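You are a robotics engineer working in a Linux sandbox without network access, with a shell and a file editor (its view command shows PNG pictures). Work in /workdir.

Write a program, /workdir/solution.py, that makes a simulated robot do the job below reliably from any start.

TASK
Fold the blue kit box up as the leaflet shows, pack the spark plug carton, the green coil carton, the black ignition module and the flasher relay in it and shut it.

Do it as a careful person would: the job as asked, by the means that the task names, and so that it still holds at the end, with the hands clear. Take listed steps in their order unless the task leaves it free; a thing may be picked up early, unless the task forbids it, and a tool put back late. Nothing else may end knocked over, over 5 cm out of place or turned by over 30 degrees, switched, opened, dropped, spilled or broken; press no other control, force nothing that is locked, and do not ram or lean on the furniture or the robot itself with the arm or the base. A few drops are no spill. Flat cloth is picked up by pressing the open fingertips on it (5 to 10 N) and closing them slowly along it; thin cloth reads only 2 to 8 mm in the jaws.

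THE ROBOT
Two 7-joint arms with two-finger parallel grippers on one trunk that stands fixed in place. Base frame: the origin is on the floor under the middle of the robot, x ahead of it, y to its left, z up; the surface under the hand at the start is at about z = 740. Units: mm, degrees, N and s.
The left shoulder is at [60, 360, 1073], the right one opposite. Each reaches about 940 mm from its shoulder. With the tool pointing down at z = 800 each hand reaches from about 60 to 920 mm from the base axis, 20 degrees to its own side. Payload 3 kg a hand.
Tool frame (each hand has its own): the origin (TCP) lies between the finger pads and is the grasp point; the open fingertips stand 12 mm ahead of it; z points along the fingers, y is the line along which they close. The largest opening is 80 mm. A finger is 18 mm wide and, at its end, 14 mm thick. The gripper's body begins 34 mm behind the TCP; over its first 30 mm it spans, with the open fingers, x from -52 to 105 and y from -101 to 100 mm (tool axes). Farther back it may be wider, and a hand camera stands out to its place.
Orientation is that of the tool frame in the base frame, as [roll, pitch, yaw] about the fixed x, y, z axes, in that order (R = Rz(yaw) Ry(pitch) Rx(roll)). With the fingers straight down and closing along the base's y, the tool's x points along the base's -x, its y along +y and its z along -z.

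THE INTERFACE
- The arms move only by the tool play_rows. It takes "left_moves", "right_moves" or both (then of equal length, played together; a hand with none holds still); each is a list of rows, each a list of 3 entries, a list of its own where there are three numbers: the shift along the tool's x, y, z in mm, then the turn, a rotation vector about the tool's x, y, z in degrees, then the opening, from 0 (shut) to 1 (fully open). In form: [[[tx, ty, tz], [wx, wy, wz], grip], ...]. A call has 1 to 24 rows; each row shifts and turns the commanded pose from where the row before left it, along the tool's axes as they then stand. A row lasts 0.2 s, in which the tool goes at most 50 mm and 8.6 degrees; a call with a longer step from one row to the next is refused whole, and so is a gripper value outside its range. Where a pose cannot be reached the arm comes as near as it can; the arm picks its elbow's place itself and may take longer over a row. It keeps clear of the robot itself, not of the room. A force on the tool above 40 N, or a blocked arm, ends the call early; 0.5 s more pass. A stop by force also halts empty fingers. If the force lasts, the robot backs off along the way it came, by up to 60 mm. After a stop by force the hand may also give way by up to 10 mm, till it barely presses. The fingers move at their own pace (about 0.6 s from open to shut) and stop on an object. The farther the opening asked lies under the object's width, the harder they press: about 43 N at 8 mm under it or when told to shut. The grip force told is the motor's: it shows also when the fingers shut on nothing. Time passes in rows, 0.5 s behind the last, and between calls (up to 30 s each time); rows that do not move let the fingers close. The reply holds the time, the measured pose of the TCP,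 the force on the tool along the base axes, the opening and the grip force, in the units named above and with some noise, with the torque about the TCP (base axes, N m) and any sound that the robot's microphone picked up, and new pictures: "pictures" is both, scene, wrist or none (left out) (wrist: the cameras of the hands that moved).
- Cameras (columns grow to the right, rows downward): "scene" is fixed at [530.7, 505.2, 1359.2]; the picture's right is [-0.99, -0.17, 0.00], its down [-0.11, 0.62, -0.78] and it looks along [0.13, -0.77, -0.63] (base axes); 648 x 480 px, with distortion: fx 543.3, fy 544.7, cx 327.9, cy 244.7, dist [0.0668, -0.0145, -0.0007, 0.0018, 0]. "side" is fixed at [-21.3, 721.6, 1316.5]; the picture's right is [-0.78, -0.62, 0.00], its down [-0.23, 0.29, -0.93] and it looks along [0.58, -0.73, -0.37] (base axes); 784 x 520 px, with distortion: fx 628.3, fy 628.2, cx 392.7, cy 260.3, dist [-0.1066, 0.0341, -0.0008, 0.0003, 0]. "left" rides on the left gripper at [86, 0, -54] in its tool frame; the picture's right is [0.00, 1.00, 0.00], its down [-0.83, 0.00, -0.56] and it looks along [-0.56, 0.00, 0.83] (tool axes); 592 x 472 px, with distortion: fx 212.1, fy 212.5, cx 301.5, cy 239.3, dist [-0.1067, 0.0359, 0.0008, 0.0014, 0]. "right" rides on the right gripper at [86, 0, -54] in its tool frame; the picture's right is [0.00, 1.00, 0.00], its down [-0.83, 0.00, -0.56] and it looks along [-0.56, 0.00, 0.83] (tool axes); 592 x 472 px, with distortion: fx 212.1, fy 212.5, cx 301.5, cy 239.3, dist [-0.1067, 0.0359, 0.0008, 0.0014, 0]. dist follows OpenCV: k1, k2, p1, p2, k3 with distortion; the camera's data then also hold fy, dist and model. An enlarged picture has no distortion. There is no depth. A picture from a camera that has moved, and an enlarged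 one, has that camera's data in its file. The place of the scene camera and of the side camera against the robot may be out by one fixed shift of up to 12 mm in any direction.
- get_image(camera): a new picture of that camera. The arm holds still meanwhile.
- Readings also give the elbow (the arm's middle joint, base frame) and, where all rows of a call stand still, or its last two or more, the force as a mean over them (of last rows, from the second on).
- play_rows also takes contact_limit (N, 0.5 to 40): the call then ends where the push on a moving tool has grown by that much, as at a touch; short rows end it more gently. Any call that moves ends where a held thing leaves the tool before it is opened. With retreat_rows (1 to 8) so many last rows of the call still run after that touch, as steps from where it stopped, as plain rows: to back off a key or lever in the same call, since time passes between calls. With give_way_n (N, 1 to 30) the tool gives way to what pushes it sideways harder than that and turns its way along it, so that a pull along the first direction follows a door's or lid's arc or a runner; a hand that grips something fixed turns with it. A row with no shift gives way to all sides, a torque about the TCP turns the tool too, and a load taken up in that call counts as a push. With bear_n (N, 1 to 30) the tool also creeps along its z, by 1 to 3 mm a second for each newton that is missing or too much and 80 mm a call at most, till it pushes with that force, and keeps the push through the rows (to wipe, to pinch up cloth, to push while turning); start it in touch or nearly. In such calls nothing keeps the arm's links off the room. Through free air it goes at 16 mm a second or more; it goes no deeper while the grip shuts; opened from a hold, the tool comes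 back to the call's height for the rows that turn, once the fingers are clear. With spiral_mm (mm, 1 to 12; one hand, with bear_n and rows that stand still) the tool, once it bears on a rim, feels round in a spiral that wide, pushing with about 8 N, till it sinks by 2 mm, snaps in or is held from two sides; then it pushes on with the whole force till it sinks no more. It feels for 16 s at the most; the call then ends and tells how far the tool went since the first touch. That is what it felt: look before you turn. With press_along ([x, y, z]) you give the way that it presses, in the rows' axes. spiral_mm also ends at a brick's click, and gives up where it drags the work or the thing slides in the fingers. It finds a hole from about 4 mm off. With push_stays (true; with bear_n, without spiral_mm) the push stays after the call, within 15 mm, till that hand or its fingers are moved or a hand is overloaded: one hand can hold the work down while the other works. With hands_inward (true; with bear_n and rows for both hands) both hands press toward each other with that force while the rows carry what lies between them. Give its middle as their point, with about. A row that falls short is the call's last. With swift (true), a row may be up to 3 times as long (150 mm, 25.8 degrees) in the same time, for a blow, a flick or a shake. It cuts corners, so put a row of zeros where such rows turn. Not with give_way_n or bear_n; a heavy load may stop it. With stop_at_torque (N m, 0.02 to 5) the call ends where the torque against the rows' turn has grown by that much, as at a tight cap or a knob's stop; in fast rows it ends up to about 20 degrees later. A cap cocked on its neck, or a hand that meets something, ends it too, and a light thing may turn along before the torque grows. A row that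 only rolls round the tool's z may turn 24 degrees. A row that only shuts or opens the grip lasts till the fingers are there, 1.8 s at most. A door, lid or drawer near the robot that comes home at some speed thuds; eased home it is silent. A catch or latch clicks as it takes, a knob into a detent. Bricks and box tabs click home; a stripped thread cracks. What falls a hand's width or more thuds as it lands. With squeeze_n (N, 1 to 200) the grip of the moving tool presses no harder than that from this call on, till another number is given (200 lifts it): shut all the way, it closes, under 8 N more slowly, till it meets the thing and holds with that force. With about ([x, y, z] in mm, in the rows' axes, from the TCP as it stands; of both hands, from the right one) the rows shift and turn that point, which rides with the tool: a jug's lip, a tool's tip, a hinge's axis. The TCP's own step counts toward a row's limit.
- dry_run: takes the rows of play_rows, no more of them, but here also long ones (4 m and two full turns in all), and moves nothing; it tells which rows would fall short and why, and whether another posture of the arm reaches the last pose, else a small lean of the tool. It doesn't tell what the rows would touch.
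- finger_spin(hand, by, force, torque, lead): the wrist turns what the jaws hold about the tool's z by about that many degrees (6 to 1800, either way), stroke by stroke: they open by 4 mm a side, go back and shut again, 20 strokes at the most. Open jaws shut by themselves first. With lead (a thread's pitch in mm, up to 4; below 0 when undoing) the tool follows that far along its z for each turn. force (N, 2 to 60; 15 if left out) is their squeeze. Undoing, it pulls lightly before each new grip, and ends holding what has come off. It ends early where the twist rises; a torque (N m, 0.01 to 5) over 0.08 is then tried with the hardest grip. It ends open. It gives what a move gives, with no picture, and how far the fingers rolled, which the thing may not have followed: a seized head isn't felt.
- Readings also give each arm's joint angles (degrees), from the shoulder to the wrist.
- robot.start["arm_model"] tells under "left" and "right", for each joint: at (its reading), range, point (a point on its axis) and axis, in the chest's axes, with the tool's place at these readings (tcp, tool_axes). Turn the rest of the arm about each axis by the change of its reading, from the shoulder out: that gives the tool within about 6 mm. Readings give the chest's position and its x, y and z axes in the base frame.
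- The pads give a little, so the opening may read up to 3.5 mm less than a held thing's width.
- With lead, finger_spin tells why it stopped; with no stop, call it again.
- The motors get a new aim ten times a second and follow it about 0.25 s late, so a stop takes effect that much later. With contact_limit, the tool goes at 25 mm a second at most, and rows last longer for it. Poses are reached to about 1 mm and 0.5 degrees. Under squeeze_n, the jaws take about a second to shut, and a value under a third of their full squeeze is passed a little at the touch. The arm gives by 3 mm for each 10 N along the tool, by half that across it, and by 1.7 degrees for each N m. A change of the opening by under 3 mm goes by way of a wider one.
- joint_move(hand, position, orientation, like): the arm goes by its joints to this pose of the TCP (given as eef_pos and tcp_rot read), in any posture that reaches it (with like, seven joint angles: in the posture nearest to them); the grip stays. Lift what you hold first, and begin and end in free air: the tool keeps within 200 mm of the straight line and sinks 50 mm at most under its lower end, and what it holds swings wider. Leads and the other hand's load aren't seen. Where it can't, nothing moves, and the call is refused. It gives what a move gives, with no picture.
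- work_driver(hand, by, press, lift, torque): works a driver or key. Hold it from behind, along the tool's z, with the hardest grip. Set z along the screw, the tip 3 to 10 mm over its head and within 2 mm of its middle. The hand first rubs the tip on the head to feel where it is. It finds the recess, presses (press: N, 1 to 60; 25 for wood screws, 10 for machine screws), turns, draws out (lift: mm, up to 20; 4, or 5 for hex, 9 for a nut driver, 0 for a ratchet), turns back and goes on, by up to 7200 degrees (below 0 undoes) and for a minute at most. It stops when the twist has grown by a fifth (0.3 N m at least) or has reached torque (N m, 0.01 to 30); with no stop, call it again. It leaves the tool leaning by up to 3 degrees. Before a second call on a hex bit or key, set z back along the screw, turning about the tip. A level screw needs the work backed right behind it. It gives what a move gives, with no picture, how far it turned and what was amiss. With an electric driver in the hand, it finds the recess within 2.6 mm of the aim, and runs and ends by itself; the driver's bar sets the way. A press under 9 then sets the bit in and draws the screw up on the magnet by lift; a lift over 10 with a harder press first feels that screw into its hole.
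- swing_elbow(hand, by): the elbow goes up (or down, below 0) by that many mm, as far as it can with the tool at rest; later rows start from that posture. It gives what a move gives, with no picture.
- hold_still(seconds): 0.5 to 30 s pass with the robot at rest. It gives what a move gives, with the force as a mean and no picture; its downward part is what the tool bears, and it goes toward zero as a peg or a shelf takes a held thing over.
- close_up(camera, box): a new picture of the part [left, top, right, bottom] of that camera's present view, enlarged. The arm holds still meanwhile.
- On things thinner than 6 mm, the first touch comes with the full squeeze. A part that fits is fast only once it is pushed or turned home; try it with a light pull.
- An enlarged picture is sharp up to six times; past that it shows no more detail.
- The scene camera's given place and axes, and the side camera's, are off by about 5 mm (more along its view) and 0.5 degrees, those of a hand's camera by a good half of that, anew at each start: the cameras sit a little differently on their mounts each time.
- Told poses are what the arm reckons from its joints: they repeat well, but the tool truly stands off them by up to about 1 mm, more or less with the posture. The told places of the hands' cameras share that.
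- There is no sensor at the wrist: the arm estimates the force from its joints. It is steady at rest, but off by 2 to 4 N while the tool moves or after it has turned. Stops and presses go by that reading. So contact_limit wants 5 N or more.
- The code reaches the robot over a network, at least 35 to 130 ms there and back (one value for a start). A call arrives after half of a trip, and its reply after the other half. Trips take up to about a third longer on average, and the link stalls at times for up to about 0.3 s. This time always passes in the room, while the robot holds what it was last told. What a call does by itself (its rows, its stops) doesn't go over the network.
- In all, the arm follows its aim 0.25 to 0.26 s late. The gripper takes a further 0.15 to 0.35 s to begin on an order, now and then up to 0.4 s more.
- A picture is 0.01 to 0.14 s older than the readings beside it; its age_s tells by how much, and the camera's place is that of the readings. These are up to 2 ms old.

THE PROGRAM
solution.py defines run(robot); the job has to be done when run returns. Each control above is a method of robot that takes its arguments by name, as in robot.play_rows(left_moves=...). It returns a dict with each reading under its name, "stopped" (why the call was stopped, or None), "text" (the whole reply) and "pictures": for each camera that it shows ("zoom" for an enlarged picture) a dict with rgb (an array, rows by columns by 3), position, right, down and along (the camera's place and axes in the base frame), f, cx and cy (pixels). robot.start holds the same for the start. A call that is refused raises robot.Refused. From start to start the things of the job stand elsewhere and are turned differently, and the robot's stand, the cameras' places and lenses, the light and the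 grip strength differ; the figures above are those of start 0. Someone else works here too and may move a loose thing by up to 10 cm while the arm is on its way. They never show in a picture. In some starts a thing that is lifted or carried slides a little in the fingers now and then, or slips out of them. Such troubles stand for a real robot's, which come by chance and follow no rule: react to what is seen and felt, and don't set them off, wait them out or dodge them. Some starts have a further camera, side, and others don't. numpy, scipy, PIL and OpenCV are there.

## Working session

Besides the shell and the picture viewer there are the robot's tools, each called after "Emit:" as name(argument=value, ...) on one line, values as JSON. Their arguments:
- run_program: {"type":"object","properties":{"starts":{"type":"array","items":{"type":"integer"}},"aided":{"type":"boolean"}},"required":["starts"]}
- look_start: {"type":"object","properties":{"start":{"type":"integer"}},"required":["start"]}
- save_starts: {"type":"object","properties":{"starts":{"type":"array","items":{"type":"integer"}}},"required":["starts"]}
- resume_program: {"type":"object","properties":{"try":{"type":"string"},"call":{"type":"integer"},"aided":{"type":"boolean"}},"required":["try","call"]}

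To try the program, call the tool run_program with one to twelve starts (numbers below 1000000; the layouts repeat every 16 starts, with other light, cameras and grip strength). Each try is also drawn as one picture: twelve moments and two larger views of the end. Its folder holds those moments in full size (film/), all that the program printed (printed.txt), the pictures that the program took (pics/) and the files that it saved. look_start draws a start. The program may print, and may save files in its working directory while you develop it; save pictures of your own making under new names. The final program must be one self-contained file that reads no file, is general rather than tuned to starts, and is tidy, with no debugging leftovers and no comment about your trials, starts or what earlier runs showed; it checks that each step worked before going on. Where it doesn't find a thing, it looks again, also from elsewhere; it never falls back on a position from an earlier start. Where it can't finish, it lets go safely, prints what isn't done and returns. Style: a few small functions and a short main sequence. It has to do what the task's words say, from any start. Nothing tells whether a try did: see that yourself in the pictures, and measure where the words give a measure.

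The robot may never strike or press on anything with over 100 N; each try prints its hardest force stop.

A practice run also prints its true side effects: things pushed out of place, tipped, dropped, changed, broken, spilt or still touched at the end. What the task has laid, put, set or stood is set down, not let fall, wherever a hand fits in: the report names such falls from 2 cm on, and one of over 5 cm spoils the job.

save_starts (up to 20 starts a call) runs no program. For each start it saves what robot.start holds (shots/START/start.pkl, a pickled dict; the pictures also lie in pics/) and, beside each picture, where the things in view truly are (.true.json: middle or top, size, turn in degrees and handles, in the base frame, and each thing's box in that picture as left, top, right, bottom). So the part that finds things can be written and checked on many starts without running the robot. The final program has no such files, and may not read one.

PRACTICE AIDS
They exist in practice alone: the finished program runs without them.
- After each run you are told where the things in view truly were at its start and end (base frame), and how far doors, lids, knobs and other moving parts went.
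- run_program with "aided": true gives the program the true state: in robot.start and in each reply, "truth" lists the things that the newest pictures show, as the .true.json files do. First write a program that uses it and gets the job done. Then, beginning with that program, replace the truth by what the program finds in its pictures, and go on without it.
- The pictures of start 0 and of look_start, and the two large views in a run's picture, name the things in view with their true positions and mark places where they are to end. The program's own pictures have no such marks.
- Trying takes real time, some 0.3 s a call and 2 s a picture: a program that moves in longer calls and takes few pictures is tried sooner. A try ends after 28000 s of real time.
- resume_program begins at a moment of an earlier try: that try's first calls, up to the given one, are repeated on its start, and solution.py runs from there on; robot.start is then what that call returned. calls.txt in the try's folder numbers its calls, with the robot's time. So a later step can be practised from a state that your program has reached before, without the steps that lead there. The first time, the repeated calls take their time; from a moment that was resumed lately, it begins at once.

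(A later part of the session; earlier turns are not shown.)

```bash
cd /workdir && cut -c1-200 runs/109_*/log.txt | tr -s ' '
```

```text
0 [ 596. -118. 179.] [0.2, 0.6, 0.8]
1 [ 600. -120. 178.] [0.3, 0.6, 0.7]
2 [ 601. -122. 178.] [0.3, 0.7, 0.8]
3 [ 602. -122. 177.] [0.2, 0.8, 0.9]
4 [ 605. -123. 177.] [0.0, 0.9, 1.0]
('cur', 3) 11:6,5 12:6,5 12:7,6 12:4,6 11:4,2
('cur', 5.5) 13:10,5 STOP 12:10,6 13:10,6 13:7,4
('cur', 8) 16:12,6 15:16,8 15:15,6 15:13,6 16:13,4
('-12', 3) 12:5,4 13:7,5 12:5,3 12:6,3 11:4,3
('-12', 5.5) 16:11,4 15:11,6 15:11,5 14:9,4 13:8,6
('-12', 8) 15:14,6 15:16,4 16:17,6 15:13,4 15:12,8
('yaw', 3) 12:5,3 12:4,4 12:6,7 12:5,4 11:4,3
('yaw', 5.5) 15:10,8 13:10,6 14:10,8 15:12,8 12:9,4
('yaw', 8) 14:14,9 14:15,9 14:14,9 14:12,8 15:13,8
('X-20', 3) 10:5,7 11:6,6 11:6,7 10:4,5 11:5,6
('X-20', 5.5) 13:9,7 13:12,7 14:12,6 12:8,7 14:10,8
('X-20', 8) 15:12,8 16:15,7 16:16,9 15:13,7 16:14,8
('X+10', 3) STOP 10:8,5 11:8,5 10:6,6 10:5,5
('X+10', 5.5) 12:7,4 10:11,6 12:9,6 11:11,6 STOP
('X+10', 8) 14:14,8 15:15,7 15:14,7 STOP STOP
```

```bash
cd /workdir && wc -l src/*.py && cat src/e_fold.py
```

```text
  205 src/a_core.py
   20 src/arms.py
  128 src/b_model.py
  247 src/c_see.py
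  349 src/d_handle.py
   87 src/dev.py
   15 src/dev0.py
  299 src/e_fold.py
   47 src/f_main.py
 1397 total


# ---------------------------------------------------------------- folding

FROM_BACK, FROM_FRONT = tool(Y, 22), tool(-Y, 22)  # leaning apart keeps the two forearms clear of each other
FRONT_LOOKOUT = (0, -130, 130), FROM_FRONT
LID_CREASES = 'back wall', 'lid', 'flap'


def hold(box, hand, point, axes, force):
    """Press the box down with open fingers, so that it stays put while the other hand works."""
    touch = box.at(point, axes, (9, 0, TIP), JAW, 5)
    hand.travel(touch)
    hand.move(Way(touch.place + 15 * Z), touch)
    hand.press(force)


def fingertip(box, name, offset, axes):
    """A maker of waypoints for the fingers' leading edge, given as (outward, upward) from a panel's crease."""
    panel = PANELS[name]
    contact = leading_edge(axes, panel.out)
    return lambda outward, upward, step=40: box.at((panel.hinge + outward) * panel.out + upward * Z + offset, axes, contact, 0, step)


def prise(hand, low, tip, length, end):
    """Press the fingertips against the edge of a flat panel, and take it up along an arc that far."""
    hand.travel(low(length + 7, 62), 75)
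    hand.move(low(length + 7, 20), low(length + 6, 4, 8), low(length + 6, -1.5, 2), low(length - 6, -1.5, 2.5), Way(), squeeze_n=200)
    hand.move(*[tip(*polar(length - 6, angle), 4) for angle in range(4, end + 1, 4)])
    hand.move(tip(length + 4, polar(length - 6, end)[1], 12))


def fold_up(cell, name, offset, lifting, pushing, end, seconds):
    """Fold a panel that lies on the table, and hold it bent past its goal, since the card springs back."""
    box, hand, panel = cell.box, cell.right, PANELS[name]
    length = max(np.dot(panel.outline, panel.out[:2])) - panel.hinge
    tip = fingertip(box, name, offset, pushing)
    if box.angles[name] < 14:
        prise(hand, fingertip(box, name, offset, lifting), tip, length, 52)
    else:
        hand.travel(tip(length + 6, 62), 75)
    under = [tip(u + 0.5, max(5, v - 8), 6) for u, v in (polar(length - 2, angle) for angle in range(14, 90, 6))]
    over = [tip(*polar(length - 11, angle) + polar(CARD / 2, angle - 90) + (0, CARD / 2)) for angle in np.linspace(92, end, 10)]
    hand.move(tip(length + 6, 6, 12), *under, *over)
    if seconds:
        cell.robot.hold_still(seconds=seconds)
    hand.move(*over[::-2], tip(30, length - 7), tip(30, 62))


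def pinch_ear(cell, name):
    """Pinch a front ear and swing it far into the tray; pushed, it would tip its side over and jam."""
    box, hand, sign = cell.box, cell.left, SIDES[name.split()[0]]

    def pinch(angle, gap=0):
        spin = turn(Z, -sign * angle)
        return box.at((86.5 * sign, -72, 36) - 45 * spin @ Y, spin @ tool(-Y), gap=gap, step=20)
    start = box.angles[name]
    hand.travel(pinch(start, 40), 85)
    hand.move(pinch(start, 40))
    hand.grip(0, squeeze=20)
    hand.move(*map(pinch, np.linspace(start, 154, 22)))
    cell.robot.hold_still(seconds=8)
    hand.move(*map(pinch, np.linspace(154, 88, 10)))
    hand.grip(24)


def push_ear(cell, name):
    """Push a back ear round the end of its side, far into the tray."""
    hand, panel, outside = cell.right, PANELS[name], SIDES[name.split()[0]] * X

    def tip(angle, above=0, step=10):
        (cos, sin), crease = polar(1, angle), 86 * outside + panel.hinge * panel.out + (36 + above) * Z
        along, normal = cos * panel.out - sin * outside, cos * outside + sin * panel.out
        return cell.box.at(crease + 44 * along + normal * (CARD / 2 + np.abs(normal) @ (14, 9, 0)), FROM_BACK, gap=0, step=step)
    hand.travel(tip(-32), 85)
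    hand.move(tip(-32, step=20), *[tip(angle) for angle in np.linspace(-20, 154, 17)])
    cell.robot.hold_still(seconds=12)
    hand.move(tip(130), tip(105), tip(80), tip(80, 35, 20))


def fold_until(cell, hand, name, least, lookout, fold, *details):
    """Fold a panel until the hand's camera, from the lookout, finds it standing at the least angle."""
    box = cell.box
    for tries_left in (2, 1, 0):
        look(box, hand, lookout, *branch(name))
        if box.angles[name] >= least:
            return
        if tries_left:
            fold(cell, name, *details)
            box.angles[name] = least + 8
    raise Trouble(f'the {name} does not stand')


def fold_side(cell, name):
    """The tray is alike at both ends, so this also works on a blank that lies the wrong way round."""
    facing = -np.sign(cell.box.axes()[0, 0])
    axes = tool(facing * Y, 22)
    if cell.box.angles[name] < 80:
        hold(cell.box, cell.left, facing * (9 * X - 108 * Y), tool(facing * X), 27)
        lookout = 70 * PANELS[name].out + (0, 120 * facing, 130), axes
        fold_until(cell, cell.right, name, 80, lookout, fold_up, 54 * facing * Y, axes, axes, 159, 15)


def fold_sides(cell):
    first, second = sorted(SIDES, key=lambda end: cell.box.point(SIDES[end] * X)[0])
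    fold_side(cell, f'{first} side')
    survey(cell)
    square_up(cell)
    fold_side(cell, f'{second} side')


def fold_front_ears(cell):
    hold(cell.box, cell.right, (0, 178, 0), FROM_BACK, 25)
    for end in SIDES:
        fold_until(cell, cell.left, f'{end} front ear', 75, ((0, -60, 110), FROM_FRONT), pinch_ear)


def roll_point(wall, roll, reach):
    """(outward, upward) of a point on the inner wall, with the front wall and the roll beyond it at these angles."""
    return polar(52, wall) + polar(reach, wall + roll)


def lift_front(cell, name):
    prise(cell.left, *[fingertip(cell.box, name, -12 * X, tool(-Y, lean)) for lean in (-12, 8)], 108.5, 60)


def roll_front(box, hand):
    """One finger raises the front wall and rolls the inner wall over the ears; then the jaws draw the two together."""
    def finger(outward, upward, step=6, gap=30, tilt=0):
        spin = turn(X, tilt)
        return box.at((-18, -74.5, 0) + spin @ (0, -outward, upward), spin @ tool(X), (0, -gap / 2 - 14, TIP), gap, step)
    raising = (15, 0), (17, 14), (22, 28), (30, 30), (40, 30), (50, 30), (60, 30)
    rolling = (70, 30), (80, 30), (90, 30), (90, 50), (90, 70), (90, 90)
    if box.angles['wall top'] + box.angles['inner wall'] < 75:
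        hand.travel(finger(118, 70), 85)
        hand.move(finger(115, 12, 40), *[finger(*roll_point(wall, roll, 54) - (0, 12)) for wall, roll in raising],
                  *[finger(*roll_point(wall, roll, 40) + (0, (roll - 30) / 15)) for wall, roll in rolling])
    else:  # rolled before and sprung back: the jaws straddle it and rock it upright
        hand.travel(finger(-52, 85, gap=46, tilt=40), 110)
        hand.move(finger(-52, 85, 40, 46, 40), *[finger(-52, 46, 6, 46, tilt) for tilt in (40, 30, 20, 10)], finger(-57, 46, 3, 46))
    hand.move(finger(-41, 40, 1.5), finger(-41, 26, 4))
    for gap in (24, 18, 13, 8):
        with suppress(Slip):
            hand.move(finger(-12.5 - gap, 26, 4, gap), *[Way()] * 4, squeeze_n=200)


def seat_tabs(box, hand):
    """Pinch the double wall ever lower until its tabs stand over their slots, then press them in with the palm."""
    for height in (26, 19, 8):
        hand.grip(20)
        hand.undrift()
        hand.move(box.at((-18, -70.5, height), tool(X), step=4))
        with suppress(Slip):
            hand.grip(0)
    for gap in (0, 10):
        with suppress(Slip):
            hand.press(20, gap)
    hand.move(Way(hand.place + 20 * Z, gap=20, step=5))


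def fold_front(cell):
    box, hand, creases = cell.box, cell.left, branch('front wall')
    hold(box, cell.right, (61, 113, 0), tool(X), 25)
    fold_until(cell, hand, 'front wall', 10, FRONT_LOOKOUT, lift_front)
    if sum(box.angles[name] for name in creases) < 245:
        roll_front(box, hand)
    else:
        hand.travel(box.at((-18, -70.5, 26), tool(X), gap=20), 85)
    box.angles.update(dict.fromkeys(creases, 90))
    cell.right.rise(40)
    for _ in range(3):
        if hand.clicks < 2:
            seat_tabs(box, hand)
    withdraw(cell)
    look(box, hand, FRONT_LOOKOUT, *creases)
    if hand.clicks < 2 or box.angles['front wall'] < 80:
        raise Trouble('the tabs have not clicked into their slots')
    box.angles.update(dict.fromkeys([*creases, 'near front ear', 'far front ear'], 90))


def hold_front_wall(cell):
    look(cell.box, cell.left, FRONT_LOOKOUT)
    hold(cell.box, cell.left, (0, -78, 53), tool(-Y, 30), 12)


def fold_back_ears(cell):
    hold_front_wall(cell)
    for end in SIDES:
        fold_until(cell, cell.right, f'{end} back ear', 80, ((0, 80, 110), FROM_BACK), push_ear)


def fold_wings_and_flap(cell):
    """The flap is only creased lightly: its spring against the front wall is what keeps the lid shut."""
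    lookout = (0, 260, 110), FROM_BACK
    hold(cell.box, cell.left, (0, 139, 0), FROM_FRONT, 25)
    for end in SIDES:
        fold_until(cell, cell.right, f'{end} wing', 85, lookout, fold_up, 241 * Y, FROM_BACK, FROM_BACK, 156, 12)
    fold_until(cell, cell.right, 'flap', 34, lookout, fold_up, 40 * X, tool(Y, -10), tool(Y, 8), 92, 0)


def lid_point(wall, lid, reach):
    """A point on the lid's middle line, with the back wall and the lid at these angles."""
    return np.r_[0, (74.5, CARD / 2) + polar(52.5, wall) + polar(reach, wall + lid)]


def fold_back_wall(cell):
    """Swing the lid up by its flap, which bends the back wall's crease and leaves the lid's own straight."""
    box, hand = cell.box, cell.right

    def pinch(wall, flap, gap=0, reach=35):
        point = lid_point(wall, 0, 142) + np.r_[0, polar(reach, wall + flap)]
        return box.at(point, turn(X, wall + flap - 90) @ tool(X), 0 * Z, gap, 10)
    hold_front_wall(cell)
    start = box.angles['back wall']
    hand.travel(pinch(start, 68, 52, 105))
    hand.move(pinch(start, 68, 52))
    hand.grip(0, squeeze=20)
    hand.move(*[pinch(wall, 68 - wall / 2) for wall in np.linspace(start, 90, 10)])
    cell.robot.hold_still(seconds=10)
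    hand.move(*[pinch(wall, 45) for wall in (75, 65, 55, 45)])
    hand.grip(48)
    hand.move(pinch(45, 45, 48, 75))
    box.angles['back wall'] = 35
    look(box, hand, ((30, 220, 245), tool(X)), *LID_CREASES)
    if box.angles['back wall'] < 25:
        raise Trouble('the back wall is not creased')


# ---------------------------------------------------------------- packing and shutting

def pack(cell):
    for _ in range(14):
        if cell.loose():
            relocate(cell, cell.loose()[0], packing=True)
    cell.left.travel(cell.box.at((0, -10, 170), tool(-Y, -10)))
    view = View(cell.left)
    for part in cell.parts:
        if part in cell.loose() or view.mean(view.maps['any'], part.corners(part.pose)) < 0.35:
            part.pose = None
            raise Trouble(f'the {part.name} is not in the box')
    cell.parts = []


def on_lid(box, wall, lid, reach=92, step=8):
    """The waypoint at which the shut fingers touch the lid's outer face."""
    axes, normal = tool(Y, 28), np.r_[0, polar(1, wall + lid - 90)]
    return box.at(lid_point(wall, lid, reach) + normal * (CARD / 2 + 9 * abs(normal @ axes[:, 0])), axes, gap=0, step=step)


def astride(box, lid, off=0, step=4):
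    """The waypoint with one finger on the lid and the other behind the back wall, where it keeps the box from sliding."""
    return box.at((0, 75 + off, 45 + off), turn(X, lid - 96) @ tool(X), (0, -JAW / 2, TIP), JAW, step)


def on_flap(box, lid, flap, reach, step=6):
    """The waypoint that puts the open fingers' ends on the flap, with the lid and the flap at these angles."""
    return box.at(lid_point(90, lid, 142) + np.r_[0, polar(reach, 90 + lid + flap)], tool(-Y, 42), (-9, 0, TIP), JAW, step)


def swing_lid(cell):
    """Push the back wall upright ahead of the lid's own crease, so that the wings pass over the ears."""
    box, hand = cell.box, cell.right
    if box.angles['lid'] < 20:
        stages = [(wall, 0, 145 - wall / 5.5) for wall in range(24, 86, 12)] + [(88, 0, 96), (90, 15, 95), (90, 30, 94)]
    else:  # shut before and sprung open
        stages = (25, 25, 95), (35, 38, 90), (49, 48, 90), (80, 50, 90)
    hold_front_wall(cell)
    hand.travel(on_lid(box, 22, 0, 168), 200)
    hand.move(on_lid(box, 22, 0, 168, 40), *[on_lid(box, *stage) for stage in stages], squeeze_n=200)
    box.angles.update({'back wall': 80, 'lid': 50})


def tuck_flap(box, left, right):
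    """The right hand lowers the lid while the left, stroking up the flap, tucks it in behind the front wall."""
    aside = on_flap(box, 62, 53, 110, 40)
    left.travel(aside, 85)
    left.move(aside)
    right.move(on_lid(box, 90, 50), on_lid(box, 90, 62))
    left.move(on_flap(box, 62, 15, 70, 40), *[on_flap(box, 62, *point) for point in ((15, 36), (33, 34), (50, 30))])
    right.move(on_lid(box, 90, 50), on_lid(box, 75, 0, step=30), astride(box, 45, 20, 30), astride(box, 45), astride(box, 62))
    left.move(*[on_flap(box, 62, *point) for point in ((72, 28.5), (87, 27), (100, 26))])
    for lid in range(63, 76, 3):
        play({left: [on_flap(box, lid, 80 + lid / 3, 36 - lid / 6, 9)], right: [astride(box, lid)]})
    left.move(on_flap(box, 75, 70, 27), aside)


def shut_lid(cell):
    box, hand = cell.box, cell.right
    swing_lid(cell)
    tuck_flap(box, cell.left, hand)
    hand.move(*[astride(box, lid, step=2) for lid in (80, 85, 90)])
    cell.robot.hold_still(seconds=15)
    box.angles.update(dict.fromkeys(LID_CREASES, 88))
    hand.move(astride(box, 70, 5), astride(box, 50, 40, 10), astride(box, 60, 110, 30))
    cell.robot.hold_still(seconds=8)
    hand.rise(250)
    look(box, hand, ((170, 0, 130), tool(X, 15)), *LID_CREASES)
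    if box.angles['back wall'] + box.angles['lid'] < 174:
        raise Trouble('the lid has sprung open')
```

```bash
cd /workdir && cat x3.py && cat mx && cat mk && cat ls_ && ls src
```

```text
def exp(c):
    load(c,'/workdir/runs/108_start153/state4.pkl'); box,hand=c.box,c.left; L=108.5
    g=globals(); P=print; g['print']=lambda *a:0
    box.pose=tp(c,('left',)); R={}
    V={'cur':(tool(-Y,-12),tool(-Y,8)),'-12':(tool(-Y,-12),)*2,'yaw':(turn(Z,25)@tool(-Y,-12),)*2,'X-20':(tool(X,-20),)*2,'X+10':(tool(X,10),)*2}
    for k in range(5):
      for v,ov in product(V,(3,5.5,8)):
        low,tip=[fingertip(box,'front wall',-12*X,a) for a in V[v]]; r=R.setdefault((v,ov),[])
        hand.travel(low(L+7,30),30)
        try:
            hand.move(low(L+7,20),low(L+6,4,8),low(L+6,-1.5,2),low(L-ov,-1.5,2.5),Way(),squeeze_n=200); F=hand.read('ft_force')
            hand.move(*[tip(*polar(L-ov,a),4) for a in (4,7)])
            tp(c,('left',)); a=sum(SPY.T[n]['now'] for n in ('front wall','wall top','inner wall'))
            r.append('%s%.0f:%.0f,%.0f'%('' if a>5 else 'X',a,F[1],F[2]))
            hand.move(tip(L+7,14,12))
        except Trouble as e:
            r.append('STOP'); hand.move(tip(L+7,12,12))
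            with suppress(Trouble): c.right.press(25)
        box.pose=tp(c,('left',))
      P(k,box.pose,[SPY.T[n]['now'] for n in branch('front wall')])
    for k,r in R.items(): P(k,*r)
#!/bin/bash
# mx experiment_file : builds solution.py with an experiment (defines exp(c))
cd /workdir; cat src/[a-f]_*.py src/arms.py src/dev.py xlib.py $1 > solution.py
cat >> solution.py <<'F'
def run(robot):
    global SPY,CELL
    SPY=Spy(robot); CELL=c=Cell(SPY)
    try: exp(c)
    except Exception: print(traceback.format_exc()[-700:])
F
python3 -c "import solution"
#!/bin/bash
# mk FIRST LAST [resume_state] [tries] [verbose]
cd /workdir; cat src/[a-f]_*.py src/arms.py src/dev.py > solution.py
echo "FIRST,LAST,RESUME,NTRIES,VERBOSE=${1:-0},${2:-99},'${3:+/workdir/runs/$3/state$1.pkl}',${4:-1},[$5]" >> solution.py; python3 -c "import solution"
#!/bin/bash
# short summary of last run(s): troubles and last box line
n=${1:-$(ls /workdir/runs|tail -1|cut -c1-3)}; for d in /workdir/runs/${n}_*; do echo "== ${d##*/}" $(grep STEP $d/log.txt | awk '{printf "%s:%s ",$2,$4}') $(grep END $d/log.txt) clicks $(grep -o click $d/log.txt | wc -l) picks $(grep -c ' pick ' $d/log.txt); grep -E 'TROUBLE|REFUSED|Error|CLOSE #[0-9]+ (-|[0-7] )|door (-|[0-9]$)' $d/log.txt | sed -E 's/stopped in row [0-9]+//; s/the force on the tool passed its limit at//; s/\(the readings are from after the stop\)//; s/; the commanded pose is now the me[a-z ]*//; s/, [0-9]+\)//g; s/[(\x27]//g' | cut -c1-170; grep ' box ' $d/log.txt | tail -1 | grep -oE '(BW|lid|flap|NWG|FWG)=[^ ]*' | tr '\n' ' '; echo; done
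a_core.py
arms.py
b_model.py
c_see.py
d_handle.py
dev.py
dev0.py
e_fold.py
f_main.py
```

```bash
cd /workdir && cat src/a_core.py src/b_model.py
```

```text
"""Fold the kit box from its flat blank, pack the four parts in it and shut it.

Units are mm, degrees and N. The box frame has its origin on the table under the middle of
the floor panel, +y toward the lid and +x toward the side that faces the robot at work.
"""
from collections import namedtuple
from contextlib import suppress
from itertools import product

import cv2
import numpy as np
from scipy.ndimage import label, map_coordinates
from scipy.optimize import least_squares
from scipy.spatial.distance import cdist
from scipy.spatial.transform import Rotation

X, Y, Z = np.eye(3)
TABLE = 740.0
CARD = 1.5
TIP = 12.5  # from the TCP to the fingers' ends
JAW = 80.0
WORK_AREA = (670, -200)  # about the middle of the table
WORK_POSE = (590, -110, 180)  # where the box suits both arms
LOOKOUTS = [((583, 200), (583, -420)), ((673, 200), (673, -450)), ((620, -20), (560, -480))]  # left and right hand
DIVIDE = -150  # parts left of this y are the left hand's
MIDDLE = (0, 60, 0)  # the blank's centre of mass
TRIES = 6  # for each step
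DRAG_GAIN = 1.3  # card lags behind the fingers that slide it

Way = namedtuple('Way', 'place axes gap step', defaults=(None, None, None, 40))


class Trouble(Exception):
    """A move or a step did not go as planned."""


class Slip(Trouble):
    """What a hand held has left it."""


def turn(axis, degrees):
    return Rotation.from_rotvec(np.multiply(axis, degrees), degrees=True).as_matrix()


def polar(radius, degrees):
    return radius * np.array([np.cos(np.radians(degrees)), np.sin(np.radians(degrees))])


def wrap(degrees, period=360):
    return (degrees + period / 2) % period - period / 2


def tool(camera_side, lean=0):
    """Axes of a hand that points down, its top leaning toward its camera's side."""
    upright = np.c_[camera_side, np.cross(-Z, camera_side), -Z]
    return turn(np.cross(Z, camera_side), lean) @ upright


def leading_edge(axes, out):
    """The lower edge of the shut fingers' end that faces against the direction out, in tool axes."""
    corners = np.array([(x, y, TIP) for x in (-9, 9) for y in (-14, 14)])
    for direction in (out, Z):
        along = corners @ axes.T @ direction
        corners = corners[along < along.min() + 0.1]
    return corners.mean(0)


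# ---------------------------------------------------------------- moving

class Hand:
    """One arm: its commanded pose, its last readings and its camera's correction."""

    def __init__(self, robot, name):
        self.robot, self.name, self.side = robot, name, 1 if name == 'left' else -1
        self.reply, self.clicks, self.laden = robot.start, 0, False
        self.gap = float(np.clip(self.read('width'), 0, JAW))
        self.place, self.axes = self.measured()
        self.mount, self.gains = np.zeros(6), np.ones(3, np.float32)

    def read(self, key):
        return np.array(self.reply[f'{self.name}_{key}'], float)

    def measured(self):
        return self.read('eef_pos'), Rotation.from_euler('xyz', self.read('tcp_rot'), degrees=True).as_matrix()

    def undrift(self):
        """Bring the commanded pose of a hand in free air back to the measured one."""
        place, axes = self.measured()
        twist = Rotation.from_matrix(axes.T @ self.axes).as_rotvec(degrees=True)
        self.place = place + np.clip(self.place - place, -0.8, 0.8)
        self.axes = axes @ turn(np.clip(twist, -0.4, 0.4), 1)

    def rows(self, ways, swing):
        """The rows that lead through the waypoints, each with the pose it ends at."""
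        place, axes, gap, rows = self.place, self.axes, self.gap, []
        for way in ways:
            shift = np.zeros(3) if way.place is None else way.place - place
            twist = np.zeros(3) if way.axes is None else Rotation.from_matrix(axes.T @ way.axes).as_rotvec(degrees=True)
            gap = gap if way.gap is None else way.gap
            count = int(max(np.linalg.norm(shift) / way.step, np.linalg.norm(twist) / swing)) + 1
            for _ in range(count):
                row = [(axes.T @ shift / count).tolist(), (twist / count).tolist(), float(gap / JAW)]
                place, axes = place + shift / count, axes @ turn(twist, 1 / count)
                rows.append((row, (place, axes, gap)))
        return rows

    def roll(self, axes):
        """The hand's turn about the vertical, counted within the range of its wrist."""
        return wrap(np.degrees(np.arctan2(-axes[1, 0], -axes[0, 0])) + 75 * self.side) - 75 * self.side

    def strain(self, axes):
        """How far these axes turn the wrist from its easiest posture."""
        return abs(self.roll(axes) + 30 * self.side)

    def route(self, way, height):
        """Waypoints that lead up to that height over the table, and across to above the given one."""
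        start, above = (np.r_[place[:2], max(place[2], TABLE + height)] for place in (self.place, way.place))
        rolls = self.roll(self.axes), self.roll(way.axes)
        halfway = [Way((start + above) / 2, turn(Z, np.diff(rolls)[0] / 2) @ self.axes)] if np.ptp(rolls) > 150 else []
        return [Way(start), *halfway, Way(above, way.axes, way.gap)]

    def reaches(self, way):
        shoulder = np.array([60, 360 * self.side, 1073])
        if np.linalg.norm(way.place - 300 * way.axes[:, 2] - shoulder) > 775:
            return False
        rows = self.rows([step._replace(step=4000) for step in (*self.route(way, 110), way)], swing=360)
        return 'fall short' not in self.robot.dry_run(**{f'{self.name}_moves': [row for row, _ in rows]})['text']

    def travel(self, way, height=110):
        self.move(*self.route(way, height), roaming=True)

    def posture(self, angles):
        """The tool's pose at these joint angles, followed by how far the elbow lies left of the shoulder-wrist line."""
        model, axes, origin, joints = self.robot.start['arm_model'][self.name], np.eye(3), np.zeros(3), []
        for angle, zero, point, axis in zip(angles, model['at'], model['point'], model['axis']):
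            joints.append(axes @ point + origin)
            axes = axes @ turn(axis, angle - zero)
            origin = joints[-1] - axes @ point
        leftward = np.cross(Z, joints[6] - joints[0])
        return np.r_[joints[6], 300 * axes.ravel(), (joints[3] - joints[0]) @ leftward / np.linalg.norm(leftward)]

    def take_posture(self, angles):
        flip = 180 * (angles[1] < 0)  # the shoulder has two ways to point the upper arm
        like = [wrap(angles[0] + flip), abs(angles[1]), wrap(angles[2] + flip), *angles[3:]]
        orientation = Rotation.from_matrix(self.axes).as_euler('xyz', degrees=True)
        with suppress(self.robot.Refused):
            self.reply = self.robot.joint_move(hand=self.name, position=self.place.tolist(),
                                               orientation=orientation.tolist(), like=[*map(float, like)])
            if self.reply['stopped']:
                self.place, self.axes = self.measured()
                raise Trouble(self.reply['stopped'])

    def mind_elbow(self, bound_for):
        """Swing the wandering elbow to the left, off the wall and the other forearm; small swings leave the hand still."""
        angles = taken = self.read('joint angles')
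        *pose, tilt = self.posture(angles)
        wanted = 150 if self.name == 'left' else np.interp(min(self.place[1], bound_for[1]), (-550, -280), (180, 75))
        if abs(tilt - wanted) > 35 or angles[1] < 0:
            for goal in np.linspace(tilt, wanted, 16):
                angles = least_squares(lambda trial: self.posture(trial) - [*pose, goal], angles, method='lm').x
                if goal == wanted or angles[1] > 0 and np.abs(angles - taken).max() > 10:
                    self.take_posture(taken := angles)

    def move(self, *ways, **options):
        return play({self: ways}, **options)

    def grip(self, gap, squeeze=200):
        self.move(Way(gap=gap), squeeze_n=squeeze)

    def rise(self, height):
        if self.place[2] < TABLE + height:
            self.move(Way(np.r_[self.place[:2], TABLE + height]))
            self.undrift()

    def press(self, force, gap=None):
        """Bear straight down, and keep bearing until this hand moves again."""
        self.move(*[Way(gap=gap)] * 4, bear_n=force, push_stays=True, press_along=(self.axes.T @ -Z).tolist())


def play(plans, swing=8, roaming=False, **options):
    """Lead each hand through its waypoints, both at once. True if a feeling move touched."""
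    rows = {hand: hand.rows(ways, swing) for hand, ways in plans.items()}
    count, batch = max(map(len, rows.values())), 6 if roaming else 24
    for own in rows.values():
        own += [([[0, 0, 0], [0, 0, 0], own[-1][0][2]], own[-1][1])] * (count - len(own))
    for first in range(0, count, batch):
        parts = {hand: own[first:first + batch] for hand, own in rows.items()}
        moves = {f'{hand.name}_moves': [row for row, _ in part] for hand, part in parts.items()}
        reply = next(iter(plans)).robot.play_rows(**moves, **options)
        fault = reply['stopped'] or ('out of reach' in reply['text'] and 'out of reach')
        for hand, part in parts.items():
            hand.reply, hand.clicks = reply, hand.clicks + reply['text'].count('click')
            hand.place, hand.axes, hand.gap = part[-1][1]
            if fault or 'bear_n' in options:
                hand.place, hand.axes = hand.measured()
        if fault and 'left the tool' in fault:
            raise Slip(fault)
        if reply['stopped'] and 'contact_limit' in options:
            return True
        if fault:
            raise Trouble(fault)
        for hand, ways in plans.items() if roaming else ():
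            hand.mind_elbow(ways[-1].place)
            hand.undrift()
    return False


# ---------------------------------------------------------------- the things

Panel = namedtuple('Panel', 'parent out hinge outline')  # hinge: the crease's distance along out
SIDES = {'near': 1, 'far': -1}


def mirrored(*corners):
    return [*corners, *[(-x, y) for x, y in corners[::-1]]]


def trapezium(half0, y0, half1, y1):
    return mirrored((half0, y0), (half1, y1))


def blank_panels():
    """The blank as it lies flat, parents before their children."""
    panels = {
        'floor': Panel('table', Y, 0, trapezium(86, -74.5, 86, 74.5)),
        'front wall': Panel('floor', -Y, 74.5, trapezium(87, -74.5, 87, -127)),
        'wall top': Panel('front wall', -Y, 127, trapezium(85, -127, 85, -131.5)),
        'inner wall': Panel('wall top', -Y, 131.5, mirrored((84.5, -131.5), (81, -183), (66, -183), (66, -185), (30, -185), (30, -183))),
        'back wall': Panel('floor', Y, 74.5, trapezium(86, 74.5, 86, 127)),
        'lid': Panel('back wall', Y, 127, trapezium(83, 127, 83, 269)),
        'flap': Panel('lid', Y, 269, trapezium(78.5, 269, 67, 314))}
    for end, sign in SIDES.items():
        for name, parent, out, hinge, outline in (
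                ('side', 'floor', sign * X, 86, [(86, -72), (138.5, -72), (138.5, 72), (86, 72)]),
                ('front ear', f'{end} side', -Y, 72, [(88.3, -72), (137, -72), (137, -113), (127, -132.5), (88.3, -132.5)]),
                ('back ear', f'{end} side', Y, 72, [(88.3, 72), (137, 72), (137, 110), (127, 129), (88.3, 129)]),
                ('wing', 'lid', sign * X, 83, [(83, 132.5), (94, 135), (104, 141), (112, 149), (120, 161), (128, 182),
                                               (128, 247), (83, 265)])):
            panels[f'{end} {name}'] = Panel(parent, out, hinge, np.multiply(outline, (sign, 1)))
    return panels


def rim_points(outline, spacing=5):
    corners = np.c_[outline, np.full(len(outline), CARD / 2)]
    return np.concatenate([np.linspace(a, b, int(np.linalg.norm(b - a) / spacing) + 1, endpoint=False)
                           for a, b in zip(corners, np.roll(corners, 1, 0))])


PANELS = blank_panels()
RIMS = {name: rim_points(panel.outline) for name, panel in PANELS.items()}


def branch(name):
    """A panel and all that hang on it."""
    return [name, *[beyond for child, panel in PANELS.items() if panel.parent == name for beyond in branch(child)]]


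class Box:
    """The kit box: its pose (x, y, yaw) on the table and how far each crease is folded."""

    def __init__(self, pose, angles=None):
        self.pose = np.array(pose, float)
        self.angles = angles or dict.fromkeys(PANELS, 0.0)

    def axes(self):
        return turn(Z, self.pose[2])

    def point(self, local):
        return np.asarray(local) @ self.axes().T + [*self.pose[:2], TABLE]

    def at(self, local, axes, contact=TIP * Z, gap=None, step=40):
        """The waypoint that brings the hand's contact point to a point of the box frame."""
        axes = self.axes() @ axes
        return Way(self.point(local) - axes @ contact, axes, gap, step)

    def holds(self, points, margin):
        local = (points - self.point((0, 0, 0))) @ self.axes()
        return self.angles['front wall'] > 70 and (np.abs(local[:, :2]) + margin < (85, 69)).all()

    def panels(self, eye):
        """For each panel, points round the face that is turned to the eye."""
        frames, points = {'table': (self.axes(), self.point((0, 0, 0)))}, []
        for name, panel in PANELS.items():
            axes, origin = frames[panel.parent]
            crease = panel.hinge * panel.out + CARD / 2 * Z
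            own = axes @ turn((panel.out[1], -panel.out[0], 0), self.angles[name])
            frames[name] = own, origin + (axes - own) @ crease
            rim = RIMS[name] @ own.T + frames[name][1]
            points.append(rim + CARD / 2 * np.sign(own[:, 2] @ (eye - rim[0])) * own[:, 2])
        return points

    def rims(self, eye):
        return np.concatenate(self.panels(eye))

    def on_outline(self, eye):
        """Which rim points stand against the background, seen from the eye."""
        shadow, cells = np.zeros((1400, 1400), np.uint8), []
        for rays in (rim - eye for rim in self.panels(eye)):
            cells.append(np.clip(rays[:, :2] / np.maximum(-rays[:, 2:], 1) * (eye[2] - TABLE) + 700, 5, 1395))
            cv2.fillConvexPoly(shadow, cv2.convexHull(np.int32(cells[-1] + 0.5)), 1)
        inner = cv2.erode(cv2.dilate(shadow, np.ones((5, 5))), np.ones((9, 9)))
        return map_coordinates(inner, np.concatenate(cells).T[::-1], order=0) == 0


class Part:
    """A thing to pack. Its shapes (length, width, height, symmetry) are the ways it can rest."""

    def __init__(self, name, colour, shapes, slot):
        self.name, self.colour, self.shapes, self.slot = name, colour, shapes, slot
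        self.shape, self.pose = shapes[0], None

    def rim(self, pose):
        """Points round the part's top, as high as the relay's pins if it is round."""
        corners = self.corners(pose)
        height = self.shape[2] + (10 if self.shape[3] < 90 else 1)
        return rim_points(corners[:len(corners) // 2, :2]) + (TABLE + height) * Z

    def corners(self, pose, shape=None):
        length, width, height, symmetry = shape or self.shape
        if symmetry < 90:
            plan = [polar(width / 2, angle) for angle in range(0, 360, 30)]
        else:
            plan = trapezium(length / 2, -width / 2, length / 2, width / 2)
        corners = np.array([(*corner, z) for z in (0, height) for corner in plan])
        return corners @ turn(Z, pose[2]).T + [*pose[:2], TABLE]


def kit_parts():
    """The parts in packing order, each with its pose in the box frame."""
    return [Part('spark plug carton', 'red', [(88, 24, 24, 180)], (8, 44, 0)),
            Part('ignition module', 'black', [(62, 37, 22, 180), (62, 22, 37, 180)], (3, -18, 90)),
            Part('flasher relay', 'any', [(30, 30, 32, 15), (33, 29, 27, 180)], (54, -19, 0)),
            Part('coil carton', 'green', [(45, 45, 45, 90)], (-52, -5, 0))]
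```

```bash
cd /workdir && cat src/c_see.py src/f_main.py
```

```text
# ---------------------------------------------------------------- seeing

COLOURS = {  # lowest and highest (warmth, greenness), once the light's cast is taken out
    'wood': ((0.125, -0.03), (0.25, 0.05)), 'card': ((-1, -0.08), (-0.14, 0.03)), 'grey': ((-0.06, -0.035), (0.07, 0.035)),
    'red': ((0.05, -1), (1, -0.1)), 'green': ((-1, 0.09), (1, 1))}


class Room(namedtuple('Room', 'front rear wall end easel easel_from easel_to')):
    """The table's long edges (x), its two ends (y) and the foot of the leaflet's easel (x, y, y)."""

    def on_table(self, points, margin=0):
        x, y = points[..., 0], points[..., 1]
        beside_easel = (x < self.easel - margin) | (y < self.easel_from - margin) | (y > self.easel_to + margin)
        return beside_easel & (np.min([x - self.front, self.rear - x, y - self.wall, self.end - y], 0) > margin)

    def leaflet(self):
        return np.array([(self.easel + z / 4, y, TABLE + z) for y in (self.easel_from, self.easel_to) for z in (0, 150)])


def depth_in_blue(blueness):
    """Each pixel's signed distance from the edge of the blue, which is put halfway up the local contrast."""
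    blueness, window = np.minimum(blueness, 0.25), np.ones((9, 9))
    level = np.clip((0.25 + cv2.erode(blueness, window)) / 2, 0.03, 0.16)
    blue = cv2.resize(blueness - level, None, fx=3, fy=3) > 0
    inside, outside = (cv2.distanceTransform(np.uint8(mask), cv2.DIST_L2, 5) for mask in (blue, ~blue))
    return cv2.resize(inside - outside, blueness.shape[::-1], interpolation=cv2.INTER_AREA) / 3


class View:
    """A new picture from a hand's camera, sorted by colour."""

    def __init__(self, hand):
        self.hand = hand
        self.picture = picture = hand.robot.get_image(camera=hand.name)['pictures'][hand.name]
        self.eye = np.array(picture['position'], float)
        self.axes = np.c_[picture['right'], picture['down'], picture['along']]
        self.lens = np.array([[picture['f'], 0, picture['cx']], [0, picture.get('fy', picture['f']), picture['cy']], [0, 0, 1]])
        self.distortion = np.array(picture.get('dist', np.zeros(5)), float)
        rgb = cv2.GaussianBlur(picture['rgb'].astype(np.float32), (0, 0), 0.6) + 3
        self.ground, self.clear = self.trace(rgb.shape[:2])
        wood = rgb[self.clear & (np.abs(self.ground - WORK_AREA) < (150, 400)).all(2) & (rgb[..., 0] > 1.35 * rgb[..., 2])]
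        if len(wood) > 5000:
            hand.gains = np.float32((0.42, 0.34, 0.24) / np.median(wood, axis=0))
        brightness = rgb @ hand.gains
        red, green, blue = cv2.split(rgb * hand.gains / brightness[..., None])
        tint = cv2.merge([red - blue, green - (red + blue) / 2])
        self.maps = {name: cv2.inRange(tint, *bounds) // 255 for name, bounds in COLOURS.items()}
        self.maps['black'] = self.maps['grey'] * (brightness < 0.6)
        things = cv2.morphologyEx(1 - self.maps['wood'] - self.maps['card'], cv2.MORPH_OPEN, np.ones((3, 3)))
        self.maps['any'] = cv2.morphologyEx(things, cv2.MORPH_CLOSE, np.ones((5, 5)))
        self.depth_in_card = depth = depth_in_blue(blue - red)
        contrast = np.hypot(*np.gradient(np.log(cv2.GaussianBlur(rgb.sum(2), (0, 0), 1.2))))
        self.maps['cover'] = np.clip(depth, -1, 1)
        self.maps['edge'] = np.clip(np.maximum(12 * contrast * (depth > -3), 2.5 - np.abs(depth)), 0.3, 1) - 0.5

    def trace(self, shape):
        """Where each pixel looks on the table's plane, and which look down steeply and past the fingers."""
        pixels = np.float32(np.indices(shape)[::-1].transpose(1, 2, 0))
        flat = cv2.undistortPoints(pixels.reshape(-1, 1, 2), self.lens, self.distortion).reshape(pixels.shape)
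        rays = np.dstack([flat, np.ones(shape)]) @ self.axes.T
        slope = rays[..., :2] / np.maximum(-rays[..., 2:], 1e-3)
        past_fingers = flat[..., 1] < np.where(np.abs(flat[..., 0]) < self.hand.gap / 250, 0.7, 0.24)
        return self.eye[:2] + slope * (self.eye[2] - TABLE), (np.linalg.norm(slope, axis=2) < 2) & past_fingers

    def project(self, points):
        ray = ((points - self.eye) @ self.axes - self.hand.mount[:3]) @ turn(self.hand.mount[3:], 1)
        flat = np.clip(ray[..., :2] / np.maximum(ray[..., 2:], 1e-3), -3, 3)
        k1, k2, p1, p2, k3 = self.distortion
        rr = (flat ** 2).sum(-1, keepdims=True)
        bent = flat * (1 + rr * (k1 + rr * (k2 + rr * k3)) + 2 * flat @ [[p2], [p1]]) + rr * (p2, p1)
        return bent @ self.lens[:2, :2] + self.lens[:2, 2]

    def sample(self, image, points, beyond=0.0):
        return map_coordinates(image, np.moveaxis(self.project(points), -1, 0)[::-1], float, order=1, cval=beyond)

    def silhouette(self, *bodies, hollow=False):
        """A mask of the pixels that these convex sets of points cover, or only outline."""
        mask = np.zeros(self.clear.shape, np.uint8)
        for body in bodies:
            hull = cv2.convexHull(np.int32(16 * np.clip(self.project(body), -999, 1999)))
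            if hollow:
                cv2.polylines(mask, [hull], True, 1, shift=4)
            else:
                cv2.fillConvexPoly(mask, hull, 1, shift=4)
        return mask

    def total(self, image, *bodies, hollow=False):
        mask = self.silhouette(*bodies, hollow=hollow)
        return cv2.mean(image, mask)[0] * cv2.countNonZero(mask)

    def mean(self, image, body):
        return self.total(image, body) / (1 + cv2.contourArea(cv2.convexHull(np.float32(self.project(body)))))

    def edge_distance(self, points):
        """How many pixels the points lie inside (+) or outside (-) the blue card's outline."""
        return self.sample(self.depth_in_card, points, 99)


def table_grid(spacing, height=0):
    xs, ys = np.arange(430, 1030, spacing), np.arange(-780, 380, spacing)
    return np.stack(np.meshgrid(xs, ys, TABLE + height, indexing='ij'), -1)[:, :, 0]


def longest_run(flags, values):
    runs, count = label(flags)
    if not count:
        raise Trouble('the table does not look as expected')
    inside = values[runs == np.argmax(np.bincount(runs)[1:]) + 1]
    return inside[0], inside[-1]


def find_room(views):
    grid = table_grid(3)
    xs, ys = grid[:, 0, 0], grid[0, :, 1]
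    wood, card = (np.max([view.sample(view.maps[name] * view.clear, grid) for view in views], 0) > 0.5 for name in ('wood', 'card'))
    wall, end = longest_run((wood | card)[(xs > 550) & (xs < 800)].mean(0) > 0.2, ys)
    across = (ys > wall) & (ys < end)
    front, rear = longest_run(wood[:, across].mean(1) > 0.1, xs)
    first, last = longest_run(across & (wood[(xs > 890) & (xs < 930)].mean(0) < 0.3), ys)
    leaflet = ~(wood | card)[:, (ys > first) & (ys < last)]
    easel, _ = longest_run((xs > 780) & (leaflet.mean(1) > 0.15), xs)
    return Room(front, rear, wall, end, easel - 5, first - 25, last + 25)


def misfit(distances, cap):
    """Rim points may lie hidden within the blue, so those outside it count for more."""
    return np.where(distances > 0, np.minimum(distances, cap), np.minimum(-distances, 2 * cap)).mean(-1)


def search_box(box, views):
    """Put the box at the pose, anywhere on the table, whose outline fits the pictures best."""
    shifts = table_grid(14)[5:30, 25:68].reshape(-1, 1, 3) - TABLE * Z
    shape, above, found = Box((0, 0, 0), box.angles), 9 * TABLE * Z, []
    outline = shape.rims(above)[shape.on_outline(above)][::4]
    for yaw in range(0, 360, 5):
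        costs = sum(misfit(view.edge_distance(outline @ turn(Z, -yaw) + shifts), 10) for view in views)
        found.append((costs.min(), *shifts[costs.argmin(), 0, :2], yaw))
    box.pose = np.array(min(found)[1:], float)


def likeness(box, view):
    """How well the card covers the blue, and how much of its rims lies on edges."""
    panels = box.panels(view.eye)
    return view.total(view.maps['cover'], *panels) / 4 + view.total(view.maps['edge'], *panels, hollow=True)


def scan_creases(box, views, names):
    """Try every angle for the named creases, one by one and all together."""
    def score(angles):
        change = sum(abs(angles[name] - expected[name]) for name in names)
        return sum(likeness(Box(box.pose, angles), view) for view in views) - 0.15 * change
    expected, singly = box.angles, [[name] for name in names]
    for group in [*singly[::-1], names, *singly] if len(names) > 1 else singly:
        angles = np.arange(-35 if 'ear' in group[0] else 0, 120, 2.5)
        box.angles = max(box.angles, *[{**box.angles, **dict.fromkeys(group, angle)} for angle in angles], key=score)


def fit_outline(box, views, apply, spreads, scales):
    """Least squares on the card's outline; apply() sets the unknowns, which are expected within their spreads of 0."""
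    def residuals(change, scale):
        apply(change * spreads)
        distances = np.concatenate([view.edge_distance(box.rims(view.eye)[shown[view]]) for view in views]) / scale
        return np.r_[distances / np.hypot(1, distances), change]
    change, shown = np.zeros(len(spreads)), {view: box.on_outline(view.eye) for view in views}
    for scale in scales:
        change = least_squares(lambda values: residuals(values - 1, scale), change + 1, max_nfev=20).x - 1
    apply(change * spreads)


def fit_box(box, views, scales):
    """Refine the box's pose and its folded creases; what the pictures do not show stays as it was."""
    pose, folded = box.pose, {name: angle for name, angle in box.angles.items() if abs(angle) > 10}

    def apply(change):
        box.pose = pose + change[:3]
        box.angles.update({name: angle + more for (name, angle), more in zip(folded.items(), change[3:])})
    fit_outline(box, views, apply, np.r_[10, 10, 4, [5] * len(folded)], scales)


def fit_mount(hand, box, views):
    """Correct a camera's mounting so that its views of the flat blank agree with one another."""
    pose = box.pose

    def apply(change):
        box.pose, hand.mount = pose + change[:3], change[3:]
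    fit_outline(box, views, apply, np.r_[10, 10, 4, [5] * 3, [0.5] * 3], (10, 4, 1.5))


def climb(score, start, steps):
    """The place of a score's nearest peak."""
    best, height = np.array(start, float), score(start)
    for scale in (1, 0.5, 0.25, 0.1):
        while True:
            trials = best + scale * np.r_[np.diag(steps), -np.diag(steps)]
            heights = [score(trial) for trial in trials]
            if max(heights) <= height:
                break
            best, height = trials[np.argmax(heights)], max(heights)
    return best


def colour_peaks(part, matching, room):
    """The few places on the table where most pixels match the part."""
    grid = table_grid(4, 0.7 * part.shape[2])
    colour = np.max([view.sample(image > 0.5, grid) for view, image in matching.items()], 0) * room.on_table(grid, -20)
    colour = cv2.GaussianBlur(colour, (0, 0), part.shape[0] / 12)
    peaks = (colour == cv2.dilate(colour, np.ones((15, 15)))) & (colour > 0.03 + colour.max() / 4)
    return grid[peaks][np.argsort(-colour[peaks])[:4], :2]


def find_part(part, evidence, room):
    """Fit a part's outline wherever its colour shows, and keep the best fit. False if nothing is like it."""
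    def cover(pose, shape):
        return sum(view.total(image, part.corners(pose, shape)) for view, image in matching.items())

    def quality(fit):
        return max(view.mean(image, part.corners(*fit)) for view, image in evidence.items())
    matching = {view: np.minimum(image, 0.35 + cv2.dilate(view.maps[part.colour], np.ones((11, 11))))
                for view, image in evidence.items()}
    candidates = []
    for middle in colour_peaks(part, matching, room):
        fits = [(climb(lambda pose: cover(pose, shape), (*middle, yaw), (6, 6, 15)), shape)
                for shape in part.shapes for yaw in range(0, shape[3], 45)]
        fits = [fit for fit in fits if quality(fit) > 0.4 and room.on_table(fit[0], -8)]
        if fits:  # to count as tipped over, a part must fit clearly better so
            candidates.append(max(fits, key=lambda fit: cover(*fit) - 0.15 * abs(cover(*fit)) * part.shapes.index(fit[1])))
    part.pose, part.shape = max(candidates, key=quality, default=(part.pose, part.shape))
    return bool(candidates)


def find_parts(cell, views, wanted):
    """Those of the wanted parts that the views show; plain colours come first, and each part hides its pixels from the rest."""
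    evidence = {}
    for view in views:
        vivid = view.maps['red'] + view.maps['green'] > 0
        thing = np.where(vivid | cell.room.on_table(view.ground, 4), 2.0 * view.maps['any'] - 1, 0.3 * view.maps['grey'])
        evidence[view] = cv2.blur(thing * view.clear * (vivid | (view.silhouette(cell.room.leaflet()) == 0)), (3, 3))
    found = set()
    for part in sorted(cell.parts, key=lambda part: (part in wanted, ('green', 'red', 'black', 'any').index(part.colour))):
        if part in wanted and find_part(part, evidence, cell.room):
            found.add(part)
        if part.pose is not None:
            for view, image in evidence.items():
                image[cv2.dilate(view.silhouette(part.corners(part.pose)), np.ones((7, 7))) > 0] = 0
    return found


# ---------------------------------------------------------------- the job

STEPS = {'sliding the blank into reach': slide_blank, 'calibrating the cameras': calibrate, 'folding the sides': fold_sides,
         'folding the front ears': fold_front_ears, 'locking the front wall': fold_front, 'folding the back ears': fold_back_ears,
         'folding the wings and the flap': fold_wings_and_flap, 'raising the back wall': fold_back_wall,
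         'packing the parts': pack, 'shutting the lid': shut_lid}


def let_go(cell):
    """Set down what a hand holds, and lift both hands clear."""
    for hand in cell.hands:
        with suppress(Trouble, cell.robot.Refused):
            if hand.laden and hand.read('width') > 10:
                hand.move(Way(np.r_[hand.place[:2], TABLE + TIP + 3], step=4), contact_limit=6)
            if hand.gap < 10:
                hand.grip(min(JAW, hand.read('width') + 8))
        hand.laden = False
    with suppress(Trouble, cell.robot.Refused):
        play({hand: [Way(hand.place + 60 * Z, step=10)] for hand in cell.hands})


def attempt(cell, step):
    """Look the table over and do a step; after trouble, let go and begin it again."""
    for tries_left in reversed(range(TRIES)):
        try:
            survey(cell)
            if cell.box.angles['far side'] > 70 and cell.box.angles['back wall'] < 15:
                square_up(cell)
            return step(cell)
        except (Trouble, cell.robot.Refused):
            let_go(cell)
            if not tries_left:
                raise


def run(robot):
    cell = Cell(robot)
    for done, step in enumerate(STEPS.values()):
        try:
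            attempt(cell, step)
        except (Trouble, robot.Refused) as trouble:
            print(f'Stopped: {trouble}. Not done: {", ".join(list(STEPS)[done:])}.')
            break
    with suppress(Trouble, robot.Refused):
        withdraw(cell)
```

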